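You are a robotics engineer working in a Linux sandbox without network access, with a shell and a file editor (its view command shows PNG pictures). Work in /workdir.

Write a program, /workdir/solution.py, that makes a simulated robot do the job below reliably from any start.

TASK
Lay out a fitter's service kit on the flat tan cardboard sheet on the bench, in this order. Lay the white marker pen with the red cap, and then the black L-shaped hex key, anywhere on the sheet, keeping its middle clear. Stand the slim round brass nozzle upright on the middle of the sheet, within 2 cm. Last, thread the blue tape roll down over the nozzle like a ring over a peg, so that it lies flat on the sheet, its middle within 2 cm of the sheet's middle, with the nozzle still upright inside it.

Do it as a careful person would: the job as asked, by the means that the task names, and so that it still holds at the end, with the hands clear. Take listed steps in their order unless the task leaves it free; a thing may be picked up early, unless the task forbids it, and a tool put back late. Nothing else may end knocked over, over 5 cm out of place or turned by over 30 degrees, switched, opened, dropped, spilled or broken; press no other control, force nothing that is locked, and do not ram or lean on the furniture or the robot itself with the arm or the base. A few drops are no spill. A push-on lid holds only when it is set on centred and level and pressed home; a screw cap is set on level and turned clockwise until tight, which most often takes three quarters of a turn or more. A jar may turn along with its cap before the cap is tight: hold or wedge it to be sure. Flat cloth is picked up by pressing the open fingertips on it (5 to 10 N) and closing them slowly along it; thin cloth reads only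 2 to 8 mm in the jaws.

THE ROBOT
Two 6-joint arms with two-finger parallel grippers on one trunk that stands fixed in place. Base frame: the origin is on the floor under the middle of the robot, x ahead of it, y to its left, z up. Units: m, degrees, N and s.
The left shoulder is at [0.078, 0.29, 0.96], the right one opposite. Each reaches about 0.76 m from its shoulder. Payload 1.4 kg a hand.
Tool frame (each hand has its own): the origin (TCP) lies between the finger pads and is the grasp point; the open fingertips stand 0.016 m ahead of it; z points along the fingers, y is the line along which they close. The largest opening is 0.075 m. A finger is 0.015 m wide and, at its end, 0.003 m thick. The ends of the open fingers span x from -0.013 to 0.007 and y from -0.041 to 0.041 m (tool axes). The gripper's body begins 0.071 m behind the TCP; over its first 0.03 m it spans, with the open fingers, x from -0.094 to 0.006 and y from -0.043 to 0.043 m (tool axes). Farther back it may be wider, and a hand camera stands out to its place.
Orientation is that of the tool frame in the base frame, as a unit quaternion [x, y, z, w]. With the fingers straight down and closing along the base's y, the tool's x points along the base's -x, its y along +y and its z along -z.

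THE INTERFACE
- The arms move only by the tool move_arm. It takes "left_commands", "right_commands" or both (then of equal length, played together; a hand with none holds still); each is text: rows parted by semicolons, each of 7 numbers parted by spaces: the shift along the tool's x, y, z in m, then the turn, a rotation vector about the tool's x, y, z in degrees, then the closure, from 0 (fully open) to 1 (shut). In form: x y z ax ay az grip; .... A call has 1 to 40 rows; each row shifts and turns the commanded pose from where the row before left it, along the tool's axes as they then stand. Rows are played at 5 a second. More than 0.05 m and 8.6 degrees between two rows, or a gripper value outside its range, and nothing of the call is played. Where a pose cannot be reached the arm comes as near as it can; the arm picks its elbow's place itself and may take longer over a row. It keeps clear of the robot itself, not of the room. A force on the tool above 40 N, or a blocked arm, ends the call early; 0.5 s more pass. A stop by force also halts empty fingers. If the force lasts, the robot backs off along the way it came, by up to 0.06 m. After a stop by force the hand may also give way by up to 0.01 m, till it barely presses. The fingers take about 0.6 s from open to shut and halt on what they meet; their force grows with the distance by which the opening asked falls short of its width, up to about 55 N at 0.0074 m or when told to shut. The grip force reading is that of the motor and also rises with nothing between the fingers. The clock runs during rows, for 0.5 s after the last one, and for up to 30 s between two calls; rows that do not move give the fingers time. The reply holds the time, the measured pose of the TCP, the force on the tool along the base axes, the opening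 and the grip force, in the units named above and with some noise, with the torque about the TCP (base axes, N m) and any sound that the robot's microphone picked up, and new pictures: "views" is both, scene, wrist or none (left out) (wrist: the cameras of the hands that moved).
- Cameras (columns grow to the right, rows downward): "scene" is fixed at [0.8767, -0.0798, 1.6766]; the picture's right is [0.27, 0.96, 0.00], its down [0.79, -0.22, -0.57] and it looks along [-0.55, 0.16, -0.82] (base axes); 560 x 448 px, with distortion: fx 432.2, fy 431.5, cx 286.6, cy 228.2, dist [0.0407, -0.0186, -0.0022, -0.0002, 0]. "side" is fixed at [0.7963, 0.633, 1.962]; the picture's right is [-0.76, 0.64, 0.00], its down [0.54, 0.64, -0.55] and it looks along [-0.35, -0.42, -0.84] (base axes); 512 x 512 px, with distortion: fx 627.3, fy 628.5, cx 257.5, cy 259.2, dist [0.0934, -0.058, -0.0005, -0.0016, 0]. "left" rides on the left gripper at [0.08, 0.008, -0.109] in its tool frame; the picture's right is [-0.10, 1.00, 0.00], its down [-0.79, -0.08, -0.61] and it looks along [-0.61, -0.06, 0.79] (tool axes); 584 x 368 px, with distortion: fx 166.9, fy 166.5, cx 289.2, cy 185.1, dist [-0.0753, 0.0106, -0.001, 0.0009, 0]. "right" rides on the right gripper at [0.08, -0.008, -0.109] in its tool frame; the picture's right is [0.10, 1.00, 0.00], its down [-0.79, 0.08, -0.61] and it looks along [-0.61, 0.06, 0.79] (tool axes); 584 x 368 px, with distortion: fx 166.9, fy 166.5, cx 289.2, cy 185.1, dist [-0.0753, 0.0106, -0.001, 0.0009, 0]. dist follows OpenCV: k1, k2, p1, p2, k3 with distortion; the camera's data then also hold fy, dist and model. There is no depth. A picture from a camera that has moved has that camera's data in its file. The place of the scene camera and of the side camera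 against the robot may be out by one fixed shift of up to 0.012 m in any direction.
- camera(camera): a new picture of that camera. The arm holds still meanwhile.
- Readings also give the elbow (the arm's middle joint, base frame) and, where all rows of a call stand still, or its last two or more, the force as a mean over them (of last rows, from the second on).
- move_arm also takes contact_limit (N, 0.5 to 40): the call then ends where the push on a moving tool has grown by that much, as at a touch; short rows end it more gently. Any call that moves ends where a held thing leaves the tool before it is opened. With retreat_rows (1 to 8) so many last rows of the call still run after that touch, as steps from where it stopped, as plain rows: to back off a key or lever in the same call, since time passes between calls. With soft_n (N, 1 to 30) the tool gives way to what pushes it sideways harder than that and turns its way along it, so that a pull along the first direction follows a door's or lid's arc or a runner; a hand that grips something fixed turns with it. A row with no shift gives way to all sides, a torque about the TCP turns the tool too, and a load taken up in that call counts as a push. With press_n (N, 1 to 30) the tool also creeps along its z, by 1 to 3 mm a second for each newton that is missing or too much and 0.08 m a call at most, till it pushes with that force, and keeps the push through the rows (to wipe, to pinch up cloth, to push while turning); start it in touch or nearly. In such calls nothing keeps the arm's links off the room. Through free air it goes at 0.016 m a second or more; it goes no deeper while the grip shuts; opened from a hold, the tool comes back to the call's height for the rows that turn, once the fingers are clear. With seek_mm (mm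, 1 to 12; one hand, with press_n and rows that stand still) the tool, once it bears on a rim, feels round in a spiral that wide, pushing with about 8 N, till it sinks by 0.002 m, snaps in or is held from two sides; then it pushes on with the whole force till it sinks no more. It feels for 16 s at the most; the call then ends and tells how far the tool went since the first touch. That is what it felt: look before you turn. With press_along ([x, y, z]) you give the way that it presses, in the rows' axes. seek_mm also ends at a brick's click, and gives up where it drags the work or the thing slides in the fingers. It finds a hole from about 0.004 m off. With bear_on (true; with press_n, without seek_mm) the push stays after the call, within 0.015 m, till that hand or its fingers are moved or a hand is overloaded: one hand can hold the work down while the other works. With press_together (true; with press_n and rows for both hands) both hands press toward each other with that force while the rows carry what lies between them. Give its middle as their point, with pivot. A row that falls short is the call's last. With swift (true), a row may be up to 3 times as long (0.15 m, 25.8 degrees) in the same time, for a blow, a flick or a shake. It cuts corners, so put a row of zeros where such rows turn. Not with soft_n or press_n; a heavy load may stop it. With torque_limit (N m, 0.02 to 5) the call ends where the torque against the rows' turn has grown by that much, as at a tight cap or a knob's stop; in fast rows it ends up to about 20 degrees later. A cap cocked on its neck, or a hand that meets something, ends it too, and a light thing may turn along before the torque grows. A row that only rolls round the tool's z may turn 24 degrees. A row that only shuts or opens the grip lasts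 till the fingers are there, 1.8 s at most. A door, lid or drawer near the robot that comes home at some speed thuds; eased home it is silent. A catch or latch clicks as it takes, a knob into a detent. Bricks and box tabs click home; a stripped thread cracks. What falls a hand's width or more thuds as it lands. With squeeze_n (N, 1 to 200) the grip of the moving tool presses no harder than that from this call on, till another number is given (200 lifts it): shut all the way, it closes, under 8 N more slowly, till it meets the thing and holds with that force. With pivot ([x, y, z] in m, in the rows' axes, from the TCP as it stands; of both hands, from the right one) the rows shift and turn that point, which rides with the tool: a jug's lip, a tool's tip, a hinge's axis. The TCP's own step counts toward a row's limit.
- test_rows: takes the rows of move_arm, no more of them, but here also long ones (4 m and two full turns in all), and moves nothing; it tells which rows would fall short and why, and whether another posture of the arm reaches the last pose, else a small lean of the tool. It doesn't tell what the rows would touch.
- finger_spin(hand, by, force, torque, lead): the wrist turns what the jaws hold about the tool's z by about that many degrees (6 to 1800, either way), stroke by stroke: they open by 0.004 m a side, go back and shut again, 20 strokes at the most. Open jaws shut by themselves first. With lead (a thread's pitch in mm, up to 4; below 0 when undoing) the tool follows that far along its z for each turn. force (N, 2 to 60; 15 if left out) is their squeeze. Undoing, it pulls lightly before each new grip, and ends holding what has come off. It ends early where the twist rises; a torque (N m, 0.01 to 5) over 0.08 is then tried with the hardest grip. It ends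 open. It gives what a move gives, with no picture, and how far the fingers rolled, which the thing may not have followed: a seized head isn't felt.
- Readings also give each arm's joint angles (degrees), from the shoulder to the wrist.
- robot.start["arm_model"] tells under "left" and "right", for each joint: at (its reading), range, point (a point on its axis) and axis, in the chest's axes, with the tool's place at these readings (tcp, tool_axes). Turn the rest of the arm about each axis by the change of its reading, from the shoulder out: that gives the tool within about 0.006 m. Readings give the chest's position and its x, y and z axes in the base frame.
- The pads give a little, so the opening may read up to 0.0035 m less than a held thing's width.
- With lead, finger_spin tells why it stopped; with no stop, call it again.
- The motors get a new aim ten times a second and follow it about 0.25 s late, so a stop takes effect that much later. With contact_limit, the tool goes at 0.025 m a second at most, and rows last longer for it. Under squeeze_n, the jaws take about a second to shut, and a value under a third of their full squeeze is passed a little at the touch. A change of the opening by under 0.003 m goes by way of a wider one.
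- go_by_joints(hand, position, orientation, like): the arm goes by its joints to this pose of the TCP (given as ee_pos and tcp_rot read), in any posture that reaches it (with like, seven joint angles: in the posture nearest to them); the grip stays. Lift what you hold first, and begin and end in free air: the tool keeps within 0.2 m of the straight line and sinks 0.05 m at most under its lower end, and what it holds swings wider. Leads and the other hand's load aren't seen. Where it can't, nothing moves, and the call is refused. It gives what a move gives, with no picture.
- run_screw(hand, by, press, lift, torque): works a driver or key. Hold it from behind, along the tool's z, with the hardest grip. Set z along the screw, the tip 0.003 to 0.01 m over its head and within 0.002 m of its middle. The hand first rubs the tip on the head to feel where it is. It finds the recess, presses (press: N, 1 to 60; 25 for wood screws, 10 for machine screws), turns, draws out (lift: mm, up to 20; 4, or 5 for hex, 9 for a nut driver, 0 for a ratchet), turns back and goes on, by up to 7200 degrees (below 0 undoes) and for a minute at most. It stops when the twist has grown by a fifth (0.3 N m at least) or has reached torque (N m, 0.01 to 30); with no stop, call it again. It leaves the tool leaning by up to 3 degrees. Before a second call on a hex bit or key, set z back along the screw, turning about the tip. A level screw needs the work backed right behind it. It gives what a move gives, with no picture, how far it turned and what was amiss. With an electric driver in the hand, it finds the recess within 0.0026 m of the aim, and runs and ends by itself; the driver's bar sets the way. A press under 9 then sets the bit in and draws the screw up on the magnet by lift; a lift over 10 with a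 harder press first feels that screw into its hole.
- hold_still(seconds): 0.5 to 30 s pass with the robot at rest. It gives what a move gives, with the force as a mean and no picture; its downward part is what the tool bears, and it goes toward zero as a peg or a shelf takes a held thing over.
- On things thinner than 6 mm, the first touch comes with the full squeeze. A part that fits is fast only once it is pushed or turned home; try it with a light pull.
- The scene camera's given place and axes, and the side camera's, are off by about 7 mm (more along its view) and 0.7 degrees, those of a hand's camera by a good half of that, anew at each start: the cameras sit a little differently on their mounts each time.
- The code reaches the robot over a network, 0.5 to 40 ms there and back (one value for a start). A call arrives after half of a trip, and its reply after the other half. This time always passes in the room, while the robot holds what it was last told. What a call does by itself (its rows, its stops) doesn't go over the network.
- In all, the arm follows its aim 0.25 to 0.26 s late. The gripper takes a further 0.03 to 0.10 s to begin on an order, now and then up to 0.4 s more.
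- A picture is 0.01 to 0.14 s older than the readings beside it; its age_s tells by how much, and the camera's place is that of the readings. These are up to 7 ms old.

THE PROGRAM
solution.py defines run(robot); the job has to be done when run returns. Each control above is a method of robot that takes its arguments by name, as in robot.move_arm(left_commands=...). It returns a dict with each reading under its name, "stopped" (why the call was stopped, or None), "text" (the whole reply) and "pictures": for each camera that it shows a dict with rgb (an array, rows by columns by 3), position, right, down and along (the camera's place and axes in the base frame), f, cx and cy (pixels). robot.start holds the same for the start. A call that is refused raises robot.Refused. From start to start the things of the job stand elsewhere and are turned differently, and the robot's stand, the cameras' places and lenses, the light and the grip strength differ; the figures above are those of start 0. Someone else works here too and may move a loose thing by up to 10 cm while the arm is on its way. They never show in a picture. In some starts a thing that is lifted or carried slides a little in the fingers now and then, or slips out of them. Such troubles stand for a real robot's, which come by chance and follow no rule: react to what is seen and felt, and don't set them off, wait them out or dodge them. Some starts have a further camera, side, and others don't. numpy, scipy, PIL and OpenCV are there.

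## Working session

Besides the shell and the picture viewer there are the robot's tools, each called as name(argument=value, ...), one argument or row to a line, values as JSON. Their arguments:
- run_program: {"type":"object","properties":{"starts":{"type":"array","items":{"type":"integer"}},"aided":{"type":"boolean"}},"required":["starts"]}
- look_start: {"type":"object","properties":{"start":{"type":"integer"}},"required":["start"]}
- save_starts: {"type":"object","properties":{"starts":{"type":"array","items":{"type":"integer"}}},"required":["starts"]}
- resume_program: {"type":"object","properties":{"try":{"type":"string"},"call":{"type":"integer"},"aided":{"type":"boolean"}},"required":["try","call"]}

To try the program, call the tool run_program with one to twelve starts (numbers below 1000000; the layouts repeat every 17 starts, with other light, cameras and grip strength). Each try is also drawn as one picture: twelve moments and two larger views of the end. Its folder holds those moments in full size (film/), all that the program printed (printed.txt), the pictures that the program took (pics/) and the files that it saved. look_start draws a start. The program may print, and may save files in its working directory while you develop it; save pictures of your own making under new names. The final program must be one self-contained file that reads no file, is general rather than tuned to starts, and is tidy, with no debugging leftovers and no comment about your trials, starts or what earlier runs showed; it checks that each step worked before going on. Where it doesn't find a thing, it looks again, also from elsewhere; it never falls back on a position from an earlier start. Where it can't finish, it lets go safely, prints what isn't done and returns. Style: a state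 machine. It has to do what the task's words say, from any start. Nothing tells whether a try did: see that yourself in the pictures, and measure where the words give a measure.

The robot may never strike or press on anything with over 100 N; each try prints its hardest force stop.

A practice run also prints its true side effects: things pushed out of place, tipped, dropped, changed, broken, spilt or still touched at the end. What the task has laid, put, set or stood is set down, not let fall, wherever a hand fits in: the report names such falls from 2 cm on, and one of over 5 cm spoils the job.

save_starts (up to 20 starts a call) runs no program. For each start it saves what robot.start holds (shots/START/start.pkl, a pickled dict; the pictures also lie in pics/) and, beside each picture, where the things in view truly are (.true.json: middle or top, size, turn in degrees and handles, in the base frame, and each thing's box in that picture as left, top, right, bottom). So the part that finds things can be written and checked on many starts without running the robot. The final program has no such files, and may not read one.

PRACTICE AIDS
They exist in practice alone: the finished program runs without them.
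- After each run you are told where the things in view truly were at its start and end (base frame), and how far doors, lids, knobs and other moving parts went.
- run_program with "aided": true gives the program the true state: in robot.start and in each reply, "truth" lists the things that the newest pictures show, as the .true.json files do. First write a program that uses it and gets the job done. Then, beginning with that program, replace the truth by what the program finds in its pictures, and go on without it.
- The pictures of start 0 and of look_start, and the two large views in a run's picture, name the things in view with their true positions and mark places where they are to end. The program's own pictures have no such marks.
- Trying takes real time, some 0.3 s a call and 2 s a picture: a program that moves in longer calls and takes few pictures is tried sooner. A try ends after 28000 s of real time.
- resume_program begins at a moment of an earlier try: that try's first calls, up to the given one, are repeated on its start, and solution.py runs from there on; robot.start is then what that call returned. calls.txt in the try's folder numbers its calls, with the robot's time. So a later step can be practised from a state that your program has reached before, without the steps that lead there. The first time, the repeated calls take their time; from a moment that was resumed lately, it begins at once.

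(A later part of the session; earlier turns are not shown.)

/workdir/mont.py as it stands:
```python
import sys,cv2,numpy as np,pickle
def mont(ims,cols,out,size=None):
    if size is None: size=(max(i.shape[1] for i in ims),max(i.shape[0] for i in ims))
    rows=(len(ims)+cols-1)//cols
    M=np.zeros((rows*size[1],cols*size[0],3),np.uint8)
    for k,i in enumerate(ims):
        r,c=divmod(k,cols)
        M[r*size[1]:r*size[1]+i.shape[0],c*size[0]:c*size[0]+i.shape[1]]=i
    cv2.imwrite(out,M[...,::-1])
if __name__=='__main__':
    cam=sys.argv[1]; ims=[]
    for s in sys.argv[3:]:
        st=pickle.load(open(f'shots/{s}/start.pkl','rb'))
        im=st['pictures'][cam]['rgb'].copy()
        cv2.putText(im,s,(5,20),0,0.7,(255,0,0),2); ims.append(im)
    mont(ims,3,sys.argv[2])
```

```bash
cd /workdir && python3 -c "
import pickle
s,L=pickle.load(open('runs/002_start0/log.pkl','rb'))
for i in (3,4,5,6):
    o=L[i]['o'];print(i,o['right_joint angles'],o['text'].split('chest axes')[1])
print(list(L[3]['o']))
print(L[3]['o']['truth'][:2])
import collections
c=collections.Counter(l['o']['text'].split(']]')[-1][:260] for l in L)
for k,v in c.items():print(v,k)
"
```

```text
3 [30.7, 46.3, 0.0, 45.0, 88.2, 90.1, 30.6] : [[1.0, 0.0, 0.0], [0.0, 1.0, 0.0], [0.0, 0.0, 1.0]]
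4 [28.0, 58.3, 0.0, 32.8, 88.0, 90.2, 28.0] : [[1.0, 0.0, 0.0], [0.0, 1.0, 0.0], [0.0, 0.0, 1.0]]
5 [28.7, 60.7, 0.0, 30.6, 87.4, 90.1, 23.3] : [[1.0, 0.0, 0.0], [0.0, 1.0, 0.0], [0.0, 0.0, 1.0]]
6 [36.2, 51.7, 0.0, 49.9, 78.4, 90.0, 0.6] : [[1.0, 0.0, 0.0], [0.0, 1.0, 0.0], [0.0, 0.0, 1.0]]
['stopped', 'text', 'time_s', 'left_ee_pos', 'left_tcp_rot', 'left_contact_force', 'left_wrist_torque', 'left_finger_gap', 'left_finger_force', 'left_joint angles', 'left_elbow', 'right_ee_pos', 'right_tcp_rot', 'right_contact_force', 'right_wrist_torque', 'right_finger_gap', 'right_finger_force', 'right_joint angles', 'right_elbow', 'right hand out of reach, approached as far as the arm can', "right joints allow a turn about the tool's z of", 'chest position', 'chest axes', 'truth', 'pictures']
[{'name': 'marker pen', 'centre': [0.51, 0.437, 0.769], 'size': [0.135, 0.02, 0.018], 'yaw': 44.0, 'tilt': 0, 'foot_top_z': [0.76, 0.778]}, {'name': 'corrugated layer pad', 'centre': [0.474, -0.006, 0.761], 'size': [0.17, 0.32, 0.003], 'yaw': -166.0, 'tilt': 0, 'foot_top_z': [0.76, 0.763]}]
88 
1 
stopped in row 13 (right hand): the force on the tool changed by as much as was asked; the commanded pose now lies on the row's line, as far along as the tool got
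1 
stopped in row 6 (left hand): the force on the tool changed by as much as was asked; the commanded pose now lies on the row's line, as far along as the tool got
```

```bash
cd /workdir && cat > kin.py <<'E'
import numpy as np
from scipy.spatial.transform import Rotation as Rot
DOWN=np.diag([-1.,1,-1])
def rot(axis,deg):
    a=np.asarray(axis,float);t=np.radians(deg)
    K=np.array([[0,-a[2],a[1]],[a[2],0,-a[0]],[-a[1],a[0],0]])
    return np.eye(3)+np.sin(t)*K+(1-np.cos(t))*K@K
def ori(yaw,tilt=0):
    return rot([0,0,1],yaw)@rot([0,1,0],-tilt)@DOWN
class Kin:
    def __init__(s,start,side):
        m=start['arm_model'][side];s.idx=[i for i,a in enumerate(m['axis']) if np.linalg.norm(a)>.5]
        s.at=np.array(m['at'])[s.idx];s.rng=np.array(m['range'])[s.idx]
        c=np.array(start['chest position'])
        s.pt=np.array(m['point'])[s.idx]+c;s.ax=np.array(m['axis'])[s.idx];s.ax/=np.linalg.norm(s.ax,axis=1)[:,None]
        s.tcp=np.array(m['tcp'])+c;s.R=Rot.from_matrix(np.array(m['tool_axes']).T).as_matrix()
    def fk(s,q,jac=False):
        R=np.eye(3);t=np.zeros(3);A=[];P=[]
        for i in range(6):
            A.append(R@s.ax[i]);P.append(R@s.pt[i]+t)
            Ri=rot(s.ax[i],q[i]-s.at[i]);t=t+R@(s.pt[i]-Ri@s.pt[i]);R=R@Ri
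        p=R@s.tcp+t
        if jac:
            A=np.array(A);P=np.array(P)
            s.A,s.P=A,P
            return p,R@s.R,np.vstack([np.cross(A,p-P).T,A.T])
        return p,R@s.R
    def ik(s,p,R,q0):
        q=np.array(q0,float)
        for it in range(60):
            pp,RR,J=s.fk(q,True)
            e=np.r_[p-pp,0.2*Rot.from_matrix(R@RR.T).as_rotvec()];J[3:]*=0.2
            if np.linalg.norm(e)<1e-4:return q,True
            d=np.degrees(J.T@np.linalg.solve(J@J.T+1e-5*np.eye(6),e));d*=min(1,20/np.abs(d).max())
            q=np.clip(q+d,s.rng[:,0],s.rng[:,1])
        return q,False
E
python3 -c "
import pickle
from kin import *
np.set_printoptions(suppress=True,linewidth=200)
s,L=pickle.load(open('runs/002_start0/log.pkl','rb'))
for i in (3,4,5,6):
    o=L[i]['o'];print([l for l in o['text'].split('\n') if 'reach' in l or 'short' in l])
K={a:Kin(s,a) for a in ('left','right')}
E=[]
for l in L:
    k=K[l['side']];o=l['o'];q=np.array(o[l['side']+'_joint angles'])[k.idx]
    p,R=k.fk(q);E.append(np.r_[(p-o[l['side']+'_ee_pos'])*1000,Rot.from_matrix(R@Rot.from_quat(o[l['side']+'_tcp_rot']).as_matrix().T).as_rotvec(degrees=True)])
print(np.abs(E).max(0).round(2))
k=K['right']
for z in (0.78,0.85,0.9,0.95,1.0):
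  for t in (0,10,20,30,45):
    best=None;lo=None
    q=np.array([0,30,80,60,90,0.])
    for r in np.arange(0.15,0.8,0.01):
        q1,ok=k.ik(np.array([0.06+r,-0.3,z]),ori(0,t),q)
        if ok: q=q1;best=(round(r,2),q.round(0));lo=lo or round(r,2)
    print(z,t,lo,*best)
"
```

```text
['right hand out of reach, approached as far as the arm can: row 5 (row 5: joint 4 at its end (1 is at the shoulder); short by 0.017 m and 0.0 degrees)']
['right hand out of reach, approached as far as the arm can: row 3 (row 3: joint 4 at its end (1 is at the shoulder); short by 0.012 m and 0.0 degrees)']
['right hand out of reach, approached as far as the arm can: row 2 (row 2: joint 4 at its end (1 is at the shoulder); short by 0.015 m and 6.0 degrees)']
[]
[0.7  0.66 0.61 0.12 0.18 0.16]
0.78 0 0.15 0.48 [ 0. 73. 35. 72. 90.  0.]
0.78 10 0.15 0.53 [ 0. 80. 20. 70. 90.  0.]
0.78 20 0.15 0.57 [ 0. 77. 27. 56. 90.  0.]
0.78 30 0.18 0.61 [ 0. 76. 31. 43. 90.  0.]
0.78 45 0.25 0.67 [ 0. 80. 29. 26. 90.  0.]
0.85 0 0.15 0.47 [ 0. 67. 31. 82. 90.  0.]
0.85 10 0.15 0.51 [ 0. 66. 32. 72. 90.  0.]
0.85 20 0.15 0.56 [ 0. 73. 18. 69. 90.  0.]
0.85 30 0.15 0.6 [ 0. 69. 28. 52. 90.  0.]
0.85 45 0.15 0.66 [ 0. 70. 33. 32. 90.  0.]
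0.9 0 0.15 0.45 [ 0. 59. 36. 86. 90.  0.]
0.9 10 0.15 0.5 [ 0. 66. 20. 84. 90.  0.]
0.9 20 0.15 0.54 [ 0. 62. 28. 69. 90.  0.]
0.9 30 0.15 0.58 [ 0. 60. 35. 55. 90.  0.]
0.9 45 0.15 0.65 [ 0. 66. 30. 39. 90.  0.]
0.95 0 0.15 0.41 [ 0. 45. 50. 86. 90.  0.]
0.95 10 0.15 0.47 [ 0. 53. 34. 84. 90.  0.]
0.95 20 0.15 0.52 [ 0. 58. 25. 77. 90.  0.]
0.95 30 0.15 0.56 [ 0. 54. 34. 61. 90.  0.]
0.95 45 0.15 0.63 [ 0. 58. 34. 43. 90.  0.]
1.0 0 0.15 0.35 [ 0. 29. 64. 87. 90.  0.]
1.0 10 0.15 0.43 [ 0. 41. 43. 86. 90.  0.]
1.0 20 0.15 0.49 [ 0. 50. 27. 83. 90.  0.]
1.0 30 0.15 0.54 [ 0. 54. 23. 73. 90.  0.]
1.0 45 0.15 0.61 [ 0. 54. 30. 51. 90.  0.]
```

```bash
cd /workdir && ls runs/002_start0/pics/*.png | xargs -n1 basename | tr '\n' ' '; python3 -c "
import pickle,cv2
from mont import *
s,L=pickle.load(open('runs/002_start0/log.pkl','rb'))
P=[l['o']['pictures'] for l in L if l['o'].get('pictures')]
ims=[P[i]['right']['rgb'] for i in (3,6,8,12)]
mont([cv2.resize(i,None,fx=1.5,fy=1.5,interpolation=cv2.INTER_CUBIC) for i in ims],2,'v/a.png')
"
```

```text
000_left.png 000_right.png 000_scene.png 000_side.png 004_right.png 006_right.png 007_right.png 008_right.png 009_right.png 011_right.png 012_right.png 014_right.png 015_right.png 017_right.png 018_right.png 020_right.png 023_right.png 023_scene.png 043_right.png 043_scene.png 061_left.png 062_left.png 064_left.png 065_left.png 066_left.png 067_left.png 069_left.png 070_left.png 071_left.png 073_left.png 074_left.png 076_left.png 078_left.png 078_scene.png 097_left.png 097_scene.png 
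```

View /workdir/v/a.png

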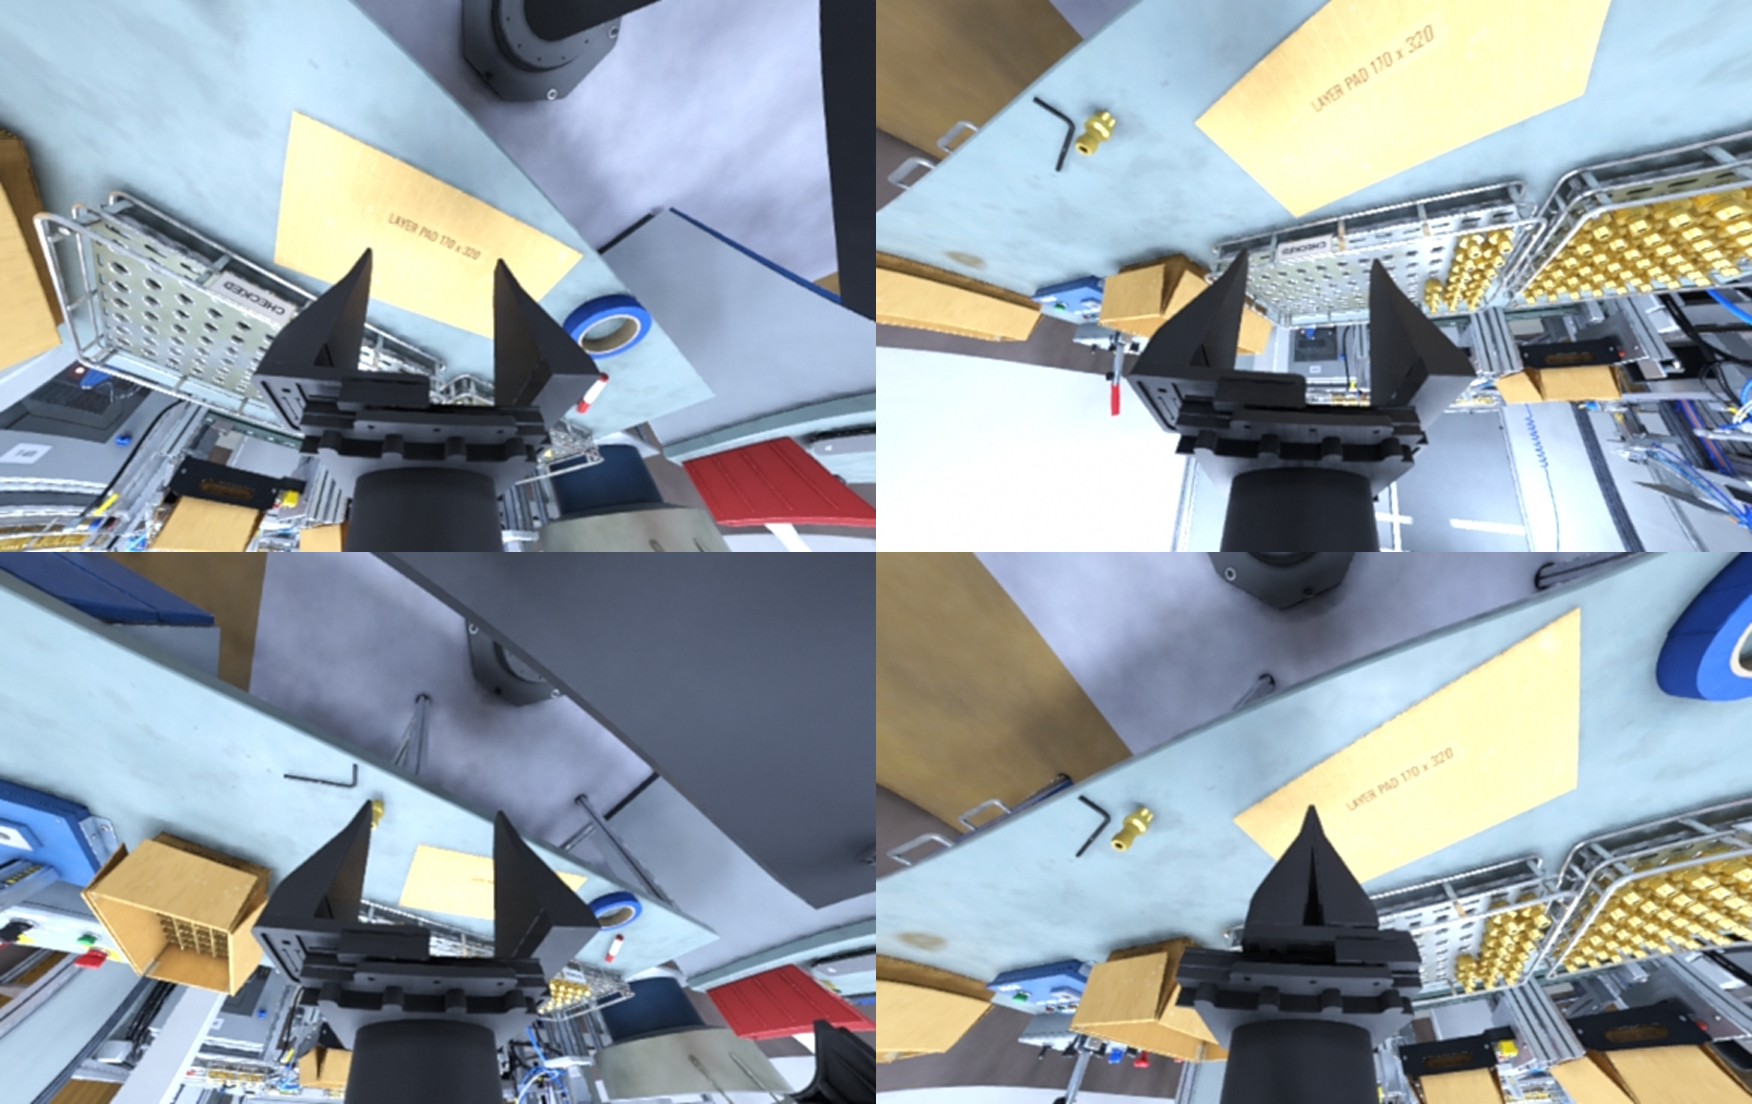

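```bash
cd /workdir && (cat kin.py; cat <<'E'
import pickle
LOG=[]
class Arm:
    def __init__(s,robot,side):
        s.r=robot;s.side=side;s.last=robot.start;s.k=Kin(robot.start,side)
        s.p=np.array(robot.start[side+'_ee_pos']);s.R=Rot.from_quat(robot.start[side+'_tcp_rot']).as_matrix();s.g=0
        s.q,_=s.k.ik(s.p,s.R,s.k.at)
    def go(s,p,R=None,g=None,step=0.03,hold=0,tag='',**kw):
        R=s.R if R is None else R; g=s.g if g is None else g
        p=np.array(p,float);rv=Rot.from_matrix(s.R.T@R).as_rotvec(degrees=True)
        q,ok=s.k.ik(p,R,s.q)
        if not ok or np.min(np.minimum(q-s.k.rng[:,0],s.k.rng[:,1]-q))<5 or q[2]<25: return None
        n=max(1,int(np.ceil(max(np.linalg.norm(p-s.p)/step,np.linalg.norm(rv)/6,np.abs(q-s.q).max()/6))))
        rows=[];Rc=s.R;pc=s.p
        for i in range(n):
            pn,Rn=s.k.fk(s.q+(q-s.q)*(i+1)/n)
            rows.append(' '.join('%.6f'%v for v in [*(Rc.T@(pn-pc)),*Rot.from_matrix(Rc.T@Rn).as_rotvec(degrees=True),g]));pc,Rc=pn,Rn
        rows+=['0 0 0 0 0 0 %.4f'%g]*hold
        o=s.r.move_arm(**{s.side+'_commands':';'.join(rows)},**kw)
        dq=q-s.q
        s.p=pc;s.R=Rc;s.g=g;s.last=o;s.q=q
        m=np.array(o[s.side+'_ee_pos']);qm=np.array(o[s.side+'_joint angles'])[s.k.idx]
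        print(tag,s.side[0],o['time_s'],'z',m[2],'err',((m-p)*1000).round(1),'dq',dq.round(1),'qe',(q-qm).round(1),'F',o.get(s.side+'_mean force',o[s.side+'_contact_force']),o['stopped'],[k for k in o if 'reach' in k])
        LOG.append(dict(side=s.side,p=p,R=R,o=o,tag=tag,q=q,dq=dq))
        return o
def run(robot):
    np.set_printoptions(suppress=True,linewidth=200)
    rng=np.random.default_rng(int(robot.start['left_ee_pos'][0]*1e4))
    c=np.array([t for t in robot.start['truth'] if 'pad' in t['name']][0]['centre'])
    L=Arm(robot,'left');R=Arm(robot,'right')
    for A,B,sg in((R,L,-1),(L,R,1)):
        B.go([0.28,-sg*0.45,1.0],ori(0))
        n=0
        while n<30:
            p=c+rng.uniform([-0.08,-0.15,0.08],[0.09,0.35,0.17])*[1,sg,1]
            az=np.degrees(np.arctan2(p[1]-sg*.3,p[0]-.06))
            t=rng.uniform(0,35)
            if p[0]>c[0]+0.05 and p[2]<0.89: continue
            if A.go(p,ori(az+rng.uniform(-80,80),t),hold=1,views='wrist',tag='look') is not None:
                n+=1
                if n%10==0:
                    for d in ([0,0,0.02],[0,0,-0.02],[0,0.02,0],[0,-0.02,0],[-0.02,0,0],[0.02,0,0]):
                        A.go(A.p+d,hold=1,views='wrist',tag='small')
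        p=c+[0,sg*.1,0];az=np.degrees(np.arctan2(p[1]-sg*.3,p[0]-.06))
        A.go(p+[0,0,0.1],ori(az,15),g=1)
        A.go(p+[0,0,0.045],views='wrist',hold=2,tag='down')
        for k in range(16):
            A.go(A.p-[0,0,0.003],hold=2,tag='down',views='wrist')
        for k in range(8):
            A.go(A.p+[0,0,0.005],hold=2,tag='up',views='wrist')
        A.go(A.p+[0,0,0.1],tag='up',g=0)
    pickle.dump((robot.start,LOG),open('log.pkl','wb'))
E
) > solution.py
```

```text
(no output)
```

run_program(
  starts=[7,11,12,1],
  aided=true,
)

```text
start 7: the program ran to its end; ended at 301 s after 151 calls; force stops 0; side effects: none; picture: runs/003_start7/film.png
truly, at the start (base frame, m): marker pen middle [0.524, 0.36, 0.769], turned -120.0 degrees; corrugated layer pad middle [0.47, 0.0, 0.761], turned 0.0 degrees; hex key middle [0.378, -0.298, 0.762], turned -113.0 degrees; brass nozzle middle [0.592, -0.317, 0.785], turned 0.0 degrees; masking tape middle [0.403, 0.25, 0.772], turned 173.0 degrees; bench carton front flap middle [0.604, -0.425, 0.84], turned to 258.0 degrees (shut 0.0, open 240.0); brass fitting middle [0.659, 0.136, 0.807], turned -139.0 degrees; brass fitting middle [0.66, 0.172, 0.807], turned -26.0 degrees; brass fitting middle [0.66, 0.278, 0.807], turned 157.0 degrees; brass fitting middle [0.697, 0.136, 0.807], turned 159.0 degrees; brass fitting middle [0.696, 0.173, 0.807], turned -150.0 degrees
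truly, at the end (base frame, m): marker pen middle [0.524, 0.36, 0.769], turned -120.0 degrees; corrugated layer pad middle [0.469, 0.0, 0.761], turned 0.0 degrees; hex key middle [0.378, -0.298, 0.762], turned -113.0 degrees; brass nozzle middle [0.592, -0.317, 0.785], turned 0.0 degrees; masking tape middle [0.403, 0.25, 0.772], turned 173.0 degrees; brass fitting middle [0.659, 0.136, 0.807], turned -139.0 degrees; brass fitting middle [0.66, 0.172, 0.807], turned -26.0 degrees; brass fitting middle [0.697, 0.136, 0.807], turned 159.0 degrees; brass fitting middle [0.696, 0.173, 0.807], turned -150.0 degrees; brass fitting middle [0.66, 0.278, 0.807], turned 157.0 degrees; brass fitting middle [0.733, 0.136, 0.807], turned -142.0 degrees; brass fitting middle [0.733, 0.172, 0.807], turned 160.0 degrees; brass fitting middle [0.659, 0.314, 0.807], turned -80.0 degrees; brass fitting middle [0.696, 0.277, 0.807], turned 28.0 degrees; brass fitting middle [0.77, 0.136, 0.807], turned -85.0 degrees; brass fitting middle [0.77, 0.173, 0.807], turned -28.0 degrees
truly, parts that move: bench carton front flap turns from 0 (shut) to 240 (open) degrees: 258 at the start, 258 to 258 on the way, 258 at the end; bench carton left flap turns from 0 (shut) to 240 (open) degrees: 255 at the start, 255 to 255 on the way, 255 at the end; bench carton right flap turns from 0 (shut) to 240 (open) degrees: 255 at the start, 255 to 255 on the way, 255 at the end
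 -0.5 -0.   0. ] qe [-0.1  0.7  0.3 -0.3 -0.6 -0.4] F [-0.4, -0.14, 1.94] None []
down l 282.6 z 0.7851 err [ 2.7 -1.   6.1] dq [-0.   0.3  0.2 -0.5 -0.   0. ] qe [-0.1  0.7  0.1 -0.1 -0.6 -0.4] F [1.22, -0.71, 2.28] None []
down l 283.7 z 0.7824 err [ 3.  -0.9  6.4] dq [-0.   0.3  0.2 -0.5 -0.   0. ] qe [-0.1  0.7  0.3 -0.3 -0.6 -0.4] F [-0.27, -0.53, 1.88] None []
down l 284.8 z 0.779 err [ 2.4 -0.7  6. ] dq [-0.   0.3  0.2 -0.5 -0.   0. ] qe [-0.1  0.7  0.2 -0.2 -0.6 -0.4] F [-1.26, 0.35, 2.15] None []
down l 286.0 z 0.7771 err [ 3.4 -1.1  7.1] dq [-0.   0.3  0.2 -0.5 -0.   0. ] qe [-0.1  0.8  0.2 -0.1 -0.6 -0.4] F [-0.11, -0.22, 2.32] None []
down l 287.1 z 0.7762 err [ 3.5 -1.4  9.2] dq [-0.   0.3  0.1 -0.5 -0.   0. ] qe [-0.1  1.1  0.4 -0.4 -0.6 -0.4] F [1.35, -1.38, 3.56] None []
down l 288.2 z 0.7761 err [ 3.5 -1.6 12.1] dq [-0.   0.3  0.1 -0.5 -0.   0. ] qe [-0.1  1.4  0.4 -0.9 -0.6 -0.4] F [0.97, -0.67, 4.52] None []
down l 289.4 z 0.7759 err [ 3.7 -1.5 14.9] dq [-0.   0.3  0.1 -0.5 -0.   0. ] qe [-0.1  1.7  0.5 -1.3 -0.5 -0.2] F [-1.41, 0.53, 6.64] None []
down l 290.5 z 0.7759 err [ 3.8 -1.7 17.9] dq [-0.   0.3  0.1 -0.5 -0.   0. ] qe [-0.1  2.   0.7 -1.8 -0.5 -0.2] F [-2.03, 0.35, 7.16] None []
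up l 291.6 z 0.776 err [ 4.  -1.6 13. ] dq [ 0.  -0.6 -0.2  0.8  0.  -0. ] qe [-0.1  1.5  0.6 -0.9 -0.5 -0.2] F [-1.54, 0.1, 4.29] None []
up l 292.8 z 0.7761 err [ 4.2 -1.4  8.1] dq [ 0.  -0.6 -0.2  0.8  0.  -0. ] qe [-0.1  0.9  0.4 -0.1 -0.5 -0.2] F [-1.34, 0.23, 2.94] None []
up l 293.9 z 0.7763 err [ 4.4 -1.4  3.3] dq [ 0.  -0.6 -0.2  0.8  0.  -0. ] qe [-0.1  0.4  0.1  0.6 -0.5 -0.2] F [-1.69, 0.09, 0.79] None []
up l 295.0 z 0.7766 err [ 3.8 -1.  -1.4] dq [ 0.  -0.6 -0.3  0.8  0.  -0. ] qe [-0.1 -0.2 -0.   1.1 -0.5 -0.2] F [-1.27, 0.17, -1.12] None []
up l 296.2 z 0.777 err [-0.1  0.3 -6. ] dq [ 0.  -0.5 -0.3  0.8  0.  -0. ] qe [-0.1 -0.7 -0.2  0.7 -0.5 -0.2] F [0.79, -0.54, -2.12] None []
up l 297.3 z 0.7782 err [-2.7  2.2 -9.8] dq [ 0.  -0.5 -0.3  0.8  0.  -0. ] qe [-0.1 -1.2 -0.3  0.4 -0.5 -0.1] F [0.82, -0.41, -3.03] None []
up l 298.5 z 0.7841 err [-2.4  2.2 -8.9] dq [ 0.  -0.5 -0.3  0.8  0.  -0. ] qe [-0.1 -1.1 -0.2  0.3 -0.5 -0.1] F [-1.15, -0.14, -2.6] None []
up l 299.6 z 0.7883 err [-3.2  2.2 -9.7] dq [ 0.  -0.5 -0.4  0.8  0.  -0. ] qe [-0.1 -1.1 -0.4  0.4 -0.5 -0.1] F [0.25, -0.64, -2.94] None []
up l 300.9 z 0.89 err [-0.5  1.4 -8. ] dq [  0.   -6.3 -12.7  19.    0.   -0. ] qe [-0.1 -1.  -0.2  0.3 -0.5  0. ] F [1.6, -0.5, -1.7] None []

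start 11: the program ran to its end; ended at 292 s after 152 calls; force stops 0; side effects: none; picture: runs/003_start11/film.png
truly, at the start (base frame, m): marker pen middle [0.445, 0.335, 0.769], turned 166.0 degrees; corrugated layer pad middle [0.47, -0.05, 0.761], turned 0.0 degrees; hex key middle [0.498, -0.337, 0.762], turned -158.0 degrees; brass nozzle middle [0.52, -0.238, 0.785], turned -153.0 degrees; masking tape middle [0.45, 0.2, 0.772], turned -90.0 degrees; brass fitting middle [0.659, 0.448, 0.807], turned 161.0 degrees; brass fitting middle [0.66, 0.485, 0.807], turned 90.0 degrees; brass fitting middle [0.659, 0.411, 0.807], turned 40.0 degrees; brass fitting middle [0.66, 0.375, 0.807], turned 164.0 degrees
truly, at the end (base frame, m): marker pen middle [0.445, 0.335, 0.769], turned 166.0 degrees; corrugated layer pad middle [0.468, -0.049, 0.761], turned 0.0 degrees; hex key middle [0.498, -0.337, 0.762], turned -158.0 degrees; brass nozzle middle [0.52, -0.238, 0.785], turned -153.0 degrees; masking tape middle [0.45, 0.2, 0.772], turned -90.0 degrees; brass fitting middle [0.659, 0.086, 0.807], turned -139.0 degrees; brass fitting middle [0.66, 0.122, 0.807], turned -26.0 degrees; brass fitting middle [0.697, 0.086, 0.807], turned 159.0 degrees; brass fitting middle [0.696, 0.123, 0.807], turned -150.0 degrees; brass fitting middle [0.66, 0.228, 0.807], turned 157.0 degrees; brass fitting middle [0.733, 0.086, 0.807], turned -142.0 degrees; brass fitting middle [0.733, 0.122, 0.807], turned 160.0 degrees; brass fitting middle [0.659, 0.264, 0.807], turned -80.0 degrees; brass fitting middle [0.696, 0.227, 0.807], turned 28.0 degrees; brass fitting middle [0.77, 0.086, 0.807], turned -85.0 degrees; brass fitting middle [0.77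, 0.123, 0.807], turned -28.0 degrees
truly, parts that move: bench carton front flap turns from 0 (shut) to 240 (open) degrees: 258 at the start, 258 to 258 on the way, 258 at the end; bench carton left flap turns from 0 (shut) to 240 (open) degrees: 255 at the start, 255 to 255 on the way, 255 at the end; bench carton right flap turns from 0 (shut) to 240 (open) degrees: 255 at the start, 255 to 255 on the way, 255 at the end
. ] qe [-0.3  1.1 -0.6  0.2  0.2  0.3] F [-0.27, -0.43, 1.84] None []
down l 273.5 z 0.786 err [-0.8 -3.3  7. ] dq [-0.   0.3  0.2 -0.5 -0.   0. ] qe [-0.3  1.1 -0.5  0.1  0.2  0.3] F [-0.62, -0.24, 1.89] None []
down l 274.7 z 0.7813 err [-1.3 -3.1  5.3] dq [-0.   0.3  0.2 -0.5 -0.   0. ] qe [-0.3  0.9 -0.3 -0.   0.2  0.3] F [-0.93, 0.29, 1.9] None []
down l 275.8 z 0.7789 err [-0.3 -3.5  5.9] dq [-0.   0.3  0.2 -0.5 -0.   0. ] qe [-0.3  0.8 -0.2 -0.   0.2  0.3] F [-1.33, 0.06, 2.15] None []
down l 277.0 z 0.7782 err [ 0.3 -3.8  8.2] dq [-0.   0.3  0.2 -0.5 -0.   0. ] qe [-0.3  1.1 -0.2 -0.2  0.1  0.2] F [0.66, -0.78, 3.02] None []
down l 278.1 z 0.7781 err [ 0.4 -3.7 11.1] dq [-0.   0.3  0.2 -0.5 -0.   0. ] qe [-0.3  1.4 -0.  -0.5  0.2  0.2] F [-2.09, 0.78, 4.07] None []
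down l 279.3 z 0.778 err [ 0.4 -3.8 14. ] dq [-0.   0.3  0.1 -0.5 -0.   0. ] qe [-0.3  1.7  0.1 -1.   0.1  0.2] F [-0.15, -0.5, 4.86] None []
down l 280.4 z 0.7778 err [ 0.7 -3.7 16.8] dq [-0.   0.3  0.1 -0.5 -0.   0. ] qe [-0.3  2.   0.3 -1.4  0.2  0.3] F [-1.05, -0.43, 6.41] None []
down l 281.6 z 0.7774 err [ 0.6 -3.8 19.4] dq [-0.   0.3  0.1 -0.5 -0.   0. ] qe [-0.3  2.3  0.3 -1.7  0.1  0.2] F [-0.12, -0.53, 7.6] None []
up l 282.8 z 0.7777 err [ 0.8 -3.9 14.7] dq [ 0.  -0.5 -0.2  0.7  0.  -0. ] qe [-0.3  1.8  0.1 -1.   0.2  0.2] F [-0.28, -0.59, 4.56] None []
up l 283.9 z 0.7778 err [ 0.9 -3.9  9.8] dq [ 0.  -0.5 -0.2  0.8  0.  -0. ] qe [-0.3  1.3 -0.  -0.2  0.2  0.3] F [-0.39, -0.21, 3.55] None []
up l 285.1 z 0.7783 err [ 0.9 -4.2  5.3] dq [ 0.  -0.5 -0.3  0.8  0.  -0. ] qe [-0.3  0.8 -0.3  0.6  0.2  0.3] F [1.72, -1.3, 1.51] None []
up l 286.2 z 0.7785 err [ 1.1 -4.2  0.5] dq [ 0.  -0.5 -0.3  0.8  0.  -0. ] qe [-0.3  0.3 -0.6  1.3  0.2  0.3] F [1.38, -1.51, 0.23] None []
up l 287.4 z 0.7785 err [-0.1 -3.3 -4.5] dq [ 0.  -0.5 -0.3  0.8  0.  -0. ] qe [-0.3 -0.2 -0.9  1.7  0.2  0.3] F [-0.25, 0.04, -0.85] None []
up l 288.6 z 0.7791 err [-3.5 -1.  -8.9] dq [ 0.  -0.5 -0.3  0.8  0.  -0. ] qe [-0.3 -0.5 -1.1  1.4  0.2  0.3] F [1.18, -0.83, -2.53] None []
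up l 289.7 z 0.7812 err [ -6.6   0.7 -11.8] dq [ 0.  -0.5 -0.4  0.8  0.  -0. ] qe [-0.3 -0.8 -1.3  1.   0.2  0.3] F [-0.29, 0.41, -3.16] None []
up l 290.9 z 0.7871 err [ -5.8   0.1 -10.9] dq [ 0.  -0.4 -0.4  0.8  0.  -0. ] qe [-0.3 -0.8 -1.1  1.   0.1  0.3] F [2.05, -1.13, -2.63] None []
up l 292.2 z 0.8868 err [ -4.   -0.5 -11.2] dq [  0.   -5.  -14.3  19.3  -0.   -0. ] qe [-0.2 -0.3 -1.8  1.2  0.   0. ] F [-3.4, 2.1, -2.5] None []

start 12: the program ran to its end; ended at 297 s after 152 calls; force stops 0; side effects: none; picture: runs/003_start12/film.png
truly, at the start (base frame, m): marker pen middle [0.394, 0.419, 0.769], turned 125.0 degrees; corrugated layer pad middle [0.42, -0.05, 0.761], turned 0.0 degrees; hex key middle [0.378, -0.425, 0.762], turned 1.0 degrees; brass nozzle middle [0.502, -0.375, 0.785], turned 125.0 degrees; masking tape middle [0.334, 0.171, 0.772], turned 92.0 degrees; brass fitting middle [0.609, 0.448, 0.807], turned 161.0 degrees; brass fitting middle [0.609, 0.411, 0.807], turned 40.0 degrees; bench carton front flap middle [0.554, -0.475, 0.84], turned to 258.0 degrees (shut 0.0, open 240.0); brass fitting middle [0.61, 0.485, 0.807], turned 90.0 degrees; brass fitting middle [0.61, 0.375, 0.807], turned 164.0 degrees; brass fitting middle [0.609, 0.338, 0.807], turned 160.0 degrees; brass fitting middle [0.61, 0.301, 0.807], turned 157.0 degrees; brass fitting middle [0.646, 0.448, 0.807], turned 156.0 degrees; brass fitting middle [0.646, 0.411, 0.807], turned 42.0 degrees; brass fitting middle [0.646, 0.486, 0.807], turned -33.0 degrees; brass fitting middle [0.647, 0.374, 0.807], turned 20.0 degrees
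truly, at the end (base frame, m): marker pen middle [0.394, 0.419, 0.769], turned 125.0 degrees; corrugated layer pad middle [0.42, -0.049, 0.761], turned 0.0 degrees; hex key middle [0.378, -0.425, 0.762], turned 1.0 degrees; brass nozzle middle [0.502, -0.375, 0.785], turned 125.0 degrees; masking tape middle [0.334, 0.171, 0.772], turned 92.0 degrees; brass fitting middle [0.609, 0.086, 0.807], turned -139.0 degrees; brass fitting middle [0.61, 0.122, 0.807], turned -26.0 degrees; brass fitting middle [0.647, 0.086, 0.807], turned 159.0 degrees; brass fitting middle [0.646, 0.123, 0.807], turned -150.0 degrees; brass fitting middle [0.61, 0.228, 0.807], turned 157.0 degrees; brass fitting middle [0.683, 0.086, 0.807], turned -142.0 degrees; brass fitting middle [0.683, 0.122, 0.807], turned 160.0 degrees; brass fitting middle [0.609, 0.264, 0.807], turned -80.0 degrees; brass fitting middle [0.646, 0.227, 0.807], turned 28.0 degrees; brass fitting middle [0.72, 0.086, 0.807], turned -85.0 degrees; bench carton front flap middle [0.554, -0.475, 0.84], turned to 258.0 degrees (shut 0.0, open 240.0)
truly, parts that move: bench carton front flap turns from 0 (shut) to 240 (open) degrees: 258 at the start, 258 to 258 on the way, 258 at the end; bench carton left flap turns from 0 (shut) to 240 (open) degrees: 255 at the start, 255 to 255 on the way, 255 at the end; bench carton right flap turns from 0 (shut) to 240 (open) degrees: 255 at the start, 255 to 255 on the way, 255 at the end
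5  0.  -0. ] qe [-0.2  0.6  0.3 -0.2  0.1  0.2] F [0.28, -0.65, 1.84] None []
down l 278.0 z 0.7836 err [ 1.1 -4.   4.6] dq [ 0.   0.3  0.2 -0.5  0.  -0. ] qe [-0.3  0.4  0.4 -0.1  0.1  0.1] F [-0.11, 0.0, 2.04] None []
down l 279.2 z 0.7812 err [ 1.6 -3.4  5.2] dq [ 0.   0.3  0.2 -0.5  0.  -0. ] qe [-0.2  0.6  0.4 -0.2  0.1  0.1] F [-0.25, -0.51, 2.08] None []
down l 280.3 z 0.7808 err [ 1.6 -3.4  7.8] dq [ 0.   0.3  0.2 -0.5  0.  -0. ] qe [-0.2  0.8  0.5 -0.6  0.1  0.1] F [-0.4, 0.06, 3.81] None []
down l 281.5 z 0.7806 err [ 1.6 -3.6 10.6] dq [ 0.   0.4  0.1 -0.5  0.  -0. ] qe [-0.2  1.1  0.7 -1.1  0.1  0.1] F [-1.11, 0.14, 4.81] None []
down l 282.7 z 0.7804 err [ 1.8 -3.5 13.4] dq [ 0.   0.4  0.1 -0.5  0.  -0. ] qe [-0.2  1.5  0.7 -1.5  0.1  0.1] F [1.19, -1.29, 6.41] None []
down l 283.8 z 0.7802 err [ 2.  -3.6 16.2] dq [ 0.   0.4  0.1 -0.5  0.  -0. ] qe [-0.2  1.8  0.9 -1.9  0.1  0.1] F [0.53, -0.79, 7.86] None []
down l 285.0 z 0.78 err [ 2.1 -3.7 19. ] dq [ 0.   0.4  0.1 -0.5  0.  -0. ] qe [-0.2  2.1  1.  -2.3  0.1  0.1] F [-0.42, 0.35, 8.89] None []
down l 286.1 z 0.7798 err [ 2.1 -4.1 21.8] dq [ 0.   0.4  0.1 -0.5  0.  -0. ] qe [-0.2  2.5  1.1 -2.7  0.1  0.1] F [-0.44, 0.35, 10.42] None []
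up l 287.3 z 0.7801 err [ 2.5 -3.9 17.1] dq [-0.  -0.6 -0.2  0.8 -0.   0. ] qe [-0.2  1.9  0.9 -1.9  0.1  0.1] F [0.67, -0.69, 7.7] None []
up l 288.4 z 0.7804 err [ 2.6 -3.9 12.4] dq [-0.  -0.6 -0.2  0.8 -0.   0. ] qe [-0.2  1.4  0.7 -1.1  0.1  0.1] F [0.66, -0.43, 5.76] None []
up l 289.6 z 0.7806 err [ 2.6 -3.9  7.6] dq [-0.  -0.6 -0.2  0.8 -0.   0. ] qe [-0.2  0.8  0.5 -0.2  0.1  0.1] F [0.48, -0.46, 3.74] None []
up l 290.8 z 0.7809 err [ 2.8 -3.8  2.9] dq [-0.  -0.6 -0.2  0.8 -0.   0. ] qe [-0.1  0.3  0.2  0.5  0.1  0.1] F [0.45, -0.8, 1.67] None []
up l 291.9 z 0.7812 err [ 2.8 -3.9 -1.8] dq [-0.  -0.6 -0.3  0.8 -0.   0. ] qe [-0.1 -0.3 -0.   1.3  0.1  0.1] F [0.8, -0.78, -0.15] None []
up l 293.1 z 0.7816 err [-0.8 -1.6 -6.4] dq [-0.  -0.6 -0.3  0.9 -0.   0. ] qe [-0.2 -0.8 -0.2  1.   0.1  0.1] F [0.78, -0.63, -2.28] None []
up l 294.2 z 0.7827 err [ -4.2   1.  -10.3] dq [-0.  -0.5 -0.3  0.9 -0.   0. ] qe [-0.2 -1.1 -0.5  0.6  0.1  0.1] F [1.61, -1.26, -3.11] None []
up l 295.4 z 0.7879 err [ -4.8   1.6 -10.1] dq [-0.  -0.5 -0.3  0.9 -0.   0. ] qe [-0.1 -0.9 -0.9  0.7  0.1  0.2] F [0.99, -1.03, -2.31] None []
up l 296.8 z 0.8886 err [-1.6  0.  -9.4] dq [ -0.   -7.1 -12.1  19.2  -0.   -0. ] qe [-0.1 -1.  -0.5  0.5  0.2  0.2] F [-1.2, 0.8, -2.6] None []

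start 1: the program ran to its end; ended at 298 s after 152 calls; force stops 0; side effects: none; picture: runs/003_start1/film.png
truly, at the start (base frame, m): marker pen middle [0.388, 0.386, 0.769], turned 12.0 degrees; corrugated layer pad middle [0.42, 0.0, 0.761], turned 0.0 degrees; hex key middle [0.46, -0.319, 0.762], turned 19.0 degrees; brass nozzle middle [0.478, -0.229, 0.785], turned -24.0 degrees; masking tape middle [0.367, 0.243, 0.772], turned 82.0 degrees; brass fitting middle [0.609, 0.136, 0.807], turned -139.0 degrees; brass fitting middle [0.61, 0.172, 0.807], turned -26.0 degrees; brass fitting middle [0.61, 0.278, 0.807], turned 157.0 degrees; brass fitting middle [0.647, 0.136, 0.807], turned 159.0 degrees; brass fitting middle [0.646, 0.173, 0.807], turned -150.0 degrees; brass fitting middle [0.609, 0.314, 0.807], turned -80.0 degrees; brass fitting middle [0.646, 0.277, 0.807], turned 28.0 degrees; brass fitting middle [0.61, 0.351, 0.807], turned 157.0 degrees; brass fitting middle [0.683, 0.136, 0.807], turned -142.0 degrees; brass fitting middle [0.683, 0.172, 0.807], turned 160.0 degrees; brass fitting middle [0.646, 0.314, 0.807], turned 85.0 degrees
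truly, at the end (base frame, m): marker pen middle [0.388, 0.386, 0.769], turned 12.0 degrees; corrugated layer pad middle [0.42, -0.001, 0.761], turned 0.0 degrees; hex key middle [0.46, -0.319, 0.762], turned 19.0 degrees; brass nozzle middle [0.478, -0.229, 0.785], turned -24.0 degrees; masking tape middle [0.367, 0.243, 0.772], turned 82.0 degrees; brass fitting middle [0.609, 0.136, 0.807], turned -139.0 degrees; brass fitting middle [0.61, 0.172, 0.807], turned -26.0 degrees; brass fitting middle [0.647, 0.136, 0.807], turned 159.0 degrees; brass fitting middle [0.646, 0.173, 0.807], turned -150.0 degrees; brass fitting middle [0.61, 0.278, 0.807], turned 157.0 degrees; brass fitting middle [0.683, 0.136, 0.807], turned -142.0 degrees; brass fitting middle [0.683, 0.172, 0.807], turned 160.0 degrees; brass fitting middle [0.609, 0.314, 0.807], turned -80.0 degrees; brass fitting middle [0.646, 0.277, 0.807], turned 28.0 degrees; brass fitting middle [0.72, 0.136, 0.807], turned -85.0 degrees; brass fitting middle [0.646, 0.314, 0.807], turned 85.0 degrees
truly, parts that move: bench carton front flap turns from 0 (shut) to 240 (open) degrees: 258 at the start, 258 to 258 on the way, 258 at the end; bench carton left flap turns from 0 (shut) to 240 (open) degrees: 255 at the start, 255 to 255 on the way, 255 at the end; bench carton right flap turns from 0 (shut) to 240 (open) degrees: 255 at the start, 255 to 255 on the way, 255 at the end
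[ 0.   0.4  0.2 -0.5  0.  -0. ] qe [ 0.   0.8 -0.1 -0.2 -0.3 -0.2] F [0.43, 0.09, 1.99] None []
down l 279.6 z 0.7841 err [1.  0.4 5.1] dq [ 0.   0.4  0.2 -0.5  0.  -0. ] qe [ 0.   0.9 -0.3 -0.1 -0.3 -0.2] F [0.19, -0.18, 2.14] None []
down l 280.7 z 0.7823 err [1.1 0.3 6.3] dq [ 0.   0.4  0.2 -0.5  0.  -0. ] qe [ 0.   1.1 -0.2 -0.2 -0.3 -0.2] F [0.18, -0.01, 3.43] None []
down l 281.9 z 0.782 err [1.2 0.4 9. ] dq [ 0.   0.4  0.2 -0.5  0.  -0. ] qe [ 0.   1.4 -0.1 -0.7 -0.3 -0.2] F [-1.42, 0.72, 4.33] None []
down l 283.0 z 0.7815 err [ 1.1  0.2 11.5] dq [ 0.   0.4  0.1 -0.5  0.  -0. ] qe [ 0.   1.7  0.1 -1.2 -0.3 -0.2] F [-1.2, 0.91, 5.91] None []
down l 284.2 z 0.7811 err [ 1.4  0.3 14.1] dq [ 0.   0.4  0.1 -0.5  0.  -0. ] qe [ 0.   2.   0.2 -1.6 -0.3 -0.2] F [-2.22, 1.04, 7.43] None []
down l 285.3 z 0.7811 err [ 1.9  0.4 17.1] dq [ 0.   0.4  0.1 -0.5  0.  -0. ] qe [ 0.   2.4  0.3 -2.  -0.3 -0.2] F [-1.16, 0.75, 8.57] None []
down l 286.5 z 0.7808 err [ 1.9  0.  19.8] dq [ 0.   0.4  0.1 -0.5  0.  -0. ] qe [ 0.   2.7  0.4 -2.5 -0.3 -0.2] F [-2.52, 1.45, 9.88] None []
down l 287.6 z 0.7803 err [ 1.9 -0.2 22.3] dq [ 0.   0.4  0.1 -0.5  0.  -0. ] qe [ 0.   3.1  0.6 -2.9 -0.3 -0.2] F [-1.98, 1.75, 11.54] None []
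up l 288.8 z 0.7808 err [ 2.2  0.1 17.8] dq [-0.  -0.7 -0.2  0.9 -0.   0. ] qe [ 0.   2.5  0.4 -2.1 -0.3 -0.2] F [-0.91, 0.52, 8.83] None []
up l 289.9 z 0.7812 err [ 2.  -0.  13.2] dq [-0.  -0.7 -0.2  0.9 -0.   0. ] qe [ 0.   1.9  0.2 -1.3 -0.3 -0.2] F [-2.25, 1.86, 7.0] None []
up l 291.1 z 0.7817 err [ 2.2 -0.2  8.7] dq [-0.  -0.6 -0.2  0.9 -0.   0. ] qe [ 0.   1.3 -0.  -0.5 -0.3 -0.2] F [-1.02, 1.09, 4.17] None []
up l 292.3 z 0.7823 err [ 2.6 -0.6  4.3] dq [-0.  -0.6 -0.2  0.9 -0.   0. ] qe [ 0.   0.7 -0.2  0.3 -0.3 -0.2] F [0.13, 0.61, 1.86] None []
up l 293.4 z 0.7828 err [ 1.9  0.2 -0.2] dq [-0.  -0.6 -0.3  0.9 -0.   0. ] qe [ 0.   0.2 -0.4  0.9 -0.2 -0.1] F [-0.49, 0.25, -1.23] None []
up l 294.6 z 0.783 err [-3.1  2.5 -5. ] dq [-0.  -0.6 -0.3  0.9 -0.   0. ] qe [ 0.  -0.3 -0.6  0.4 -0.3 -0.2] F [-0.93, 0.67, -2.42] None []
up l 295.7 z 0.785 err [-3.6  3.2 -8. ] dq [-0.  -0.6 -0.3  0.9 -0.   0. ] qe [ 0.  -0.8 -0.5  0.4 -0.3 -0.1] F [0.13, -0.16, -2.85] None []
up l 296.9 z 0.79 err [-3.1  2.8 -8. ] dq [-0.  -0.6 -0.3  0.9 -0.   0. ] qe [ 0.  -0.9 -0.5  0.5 -0.2 -0.1] F [-0.3, 0.62, -2.72] None []
up l 298.2 z 0.8913 err [-2.1  2.1 -6.7] dq [ -0.   -8.1 -11.5  19.7  -0.    0. ] qe [ 0.  -0.6 -0.5  0.1 -0.1 -0. ] F [-2.2, 2.5, -3.1] None []
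```

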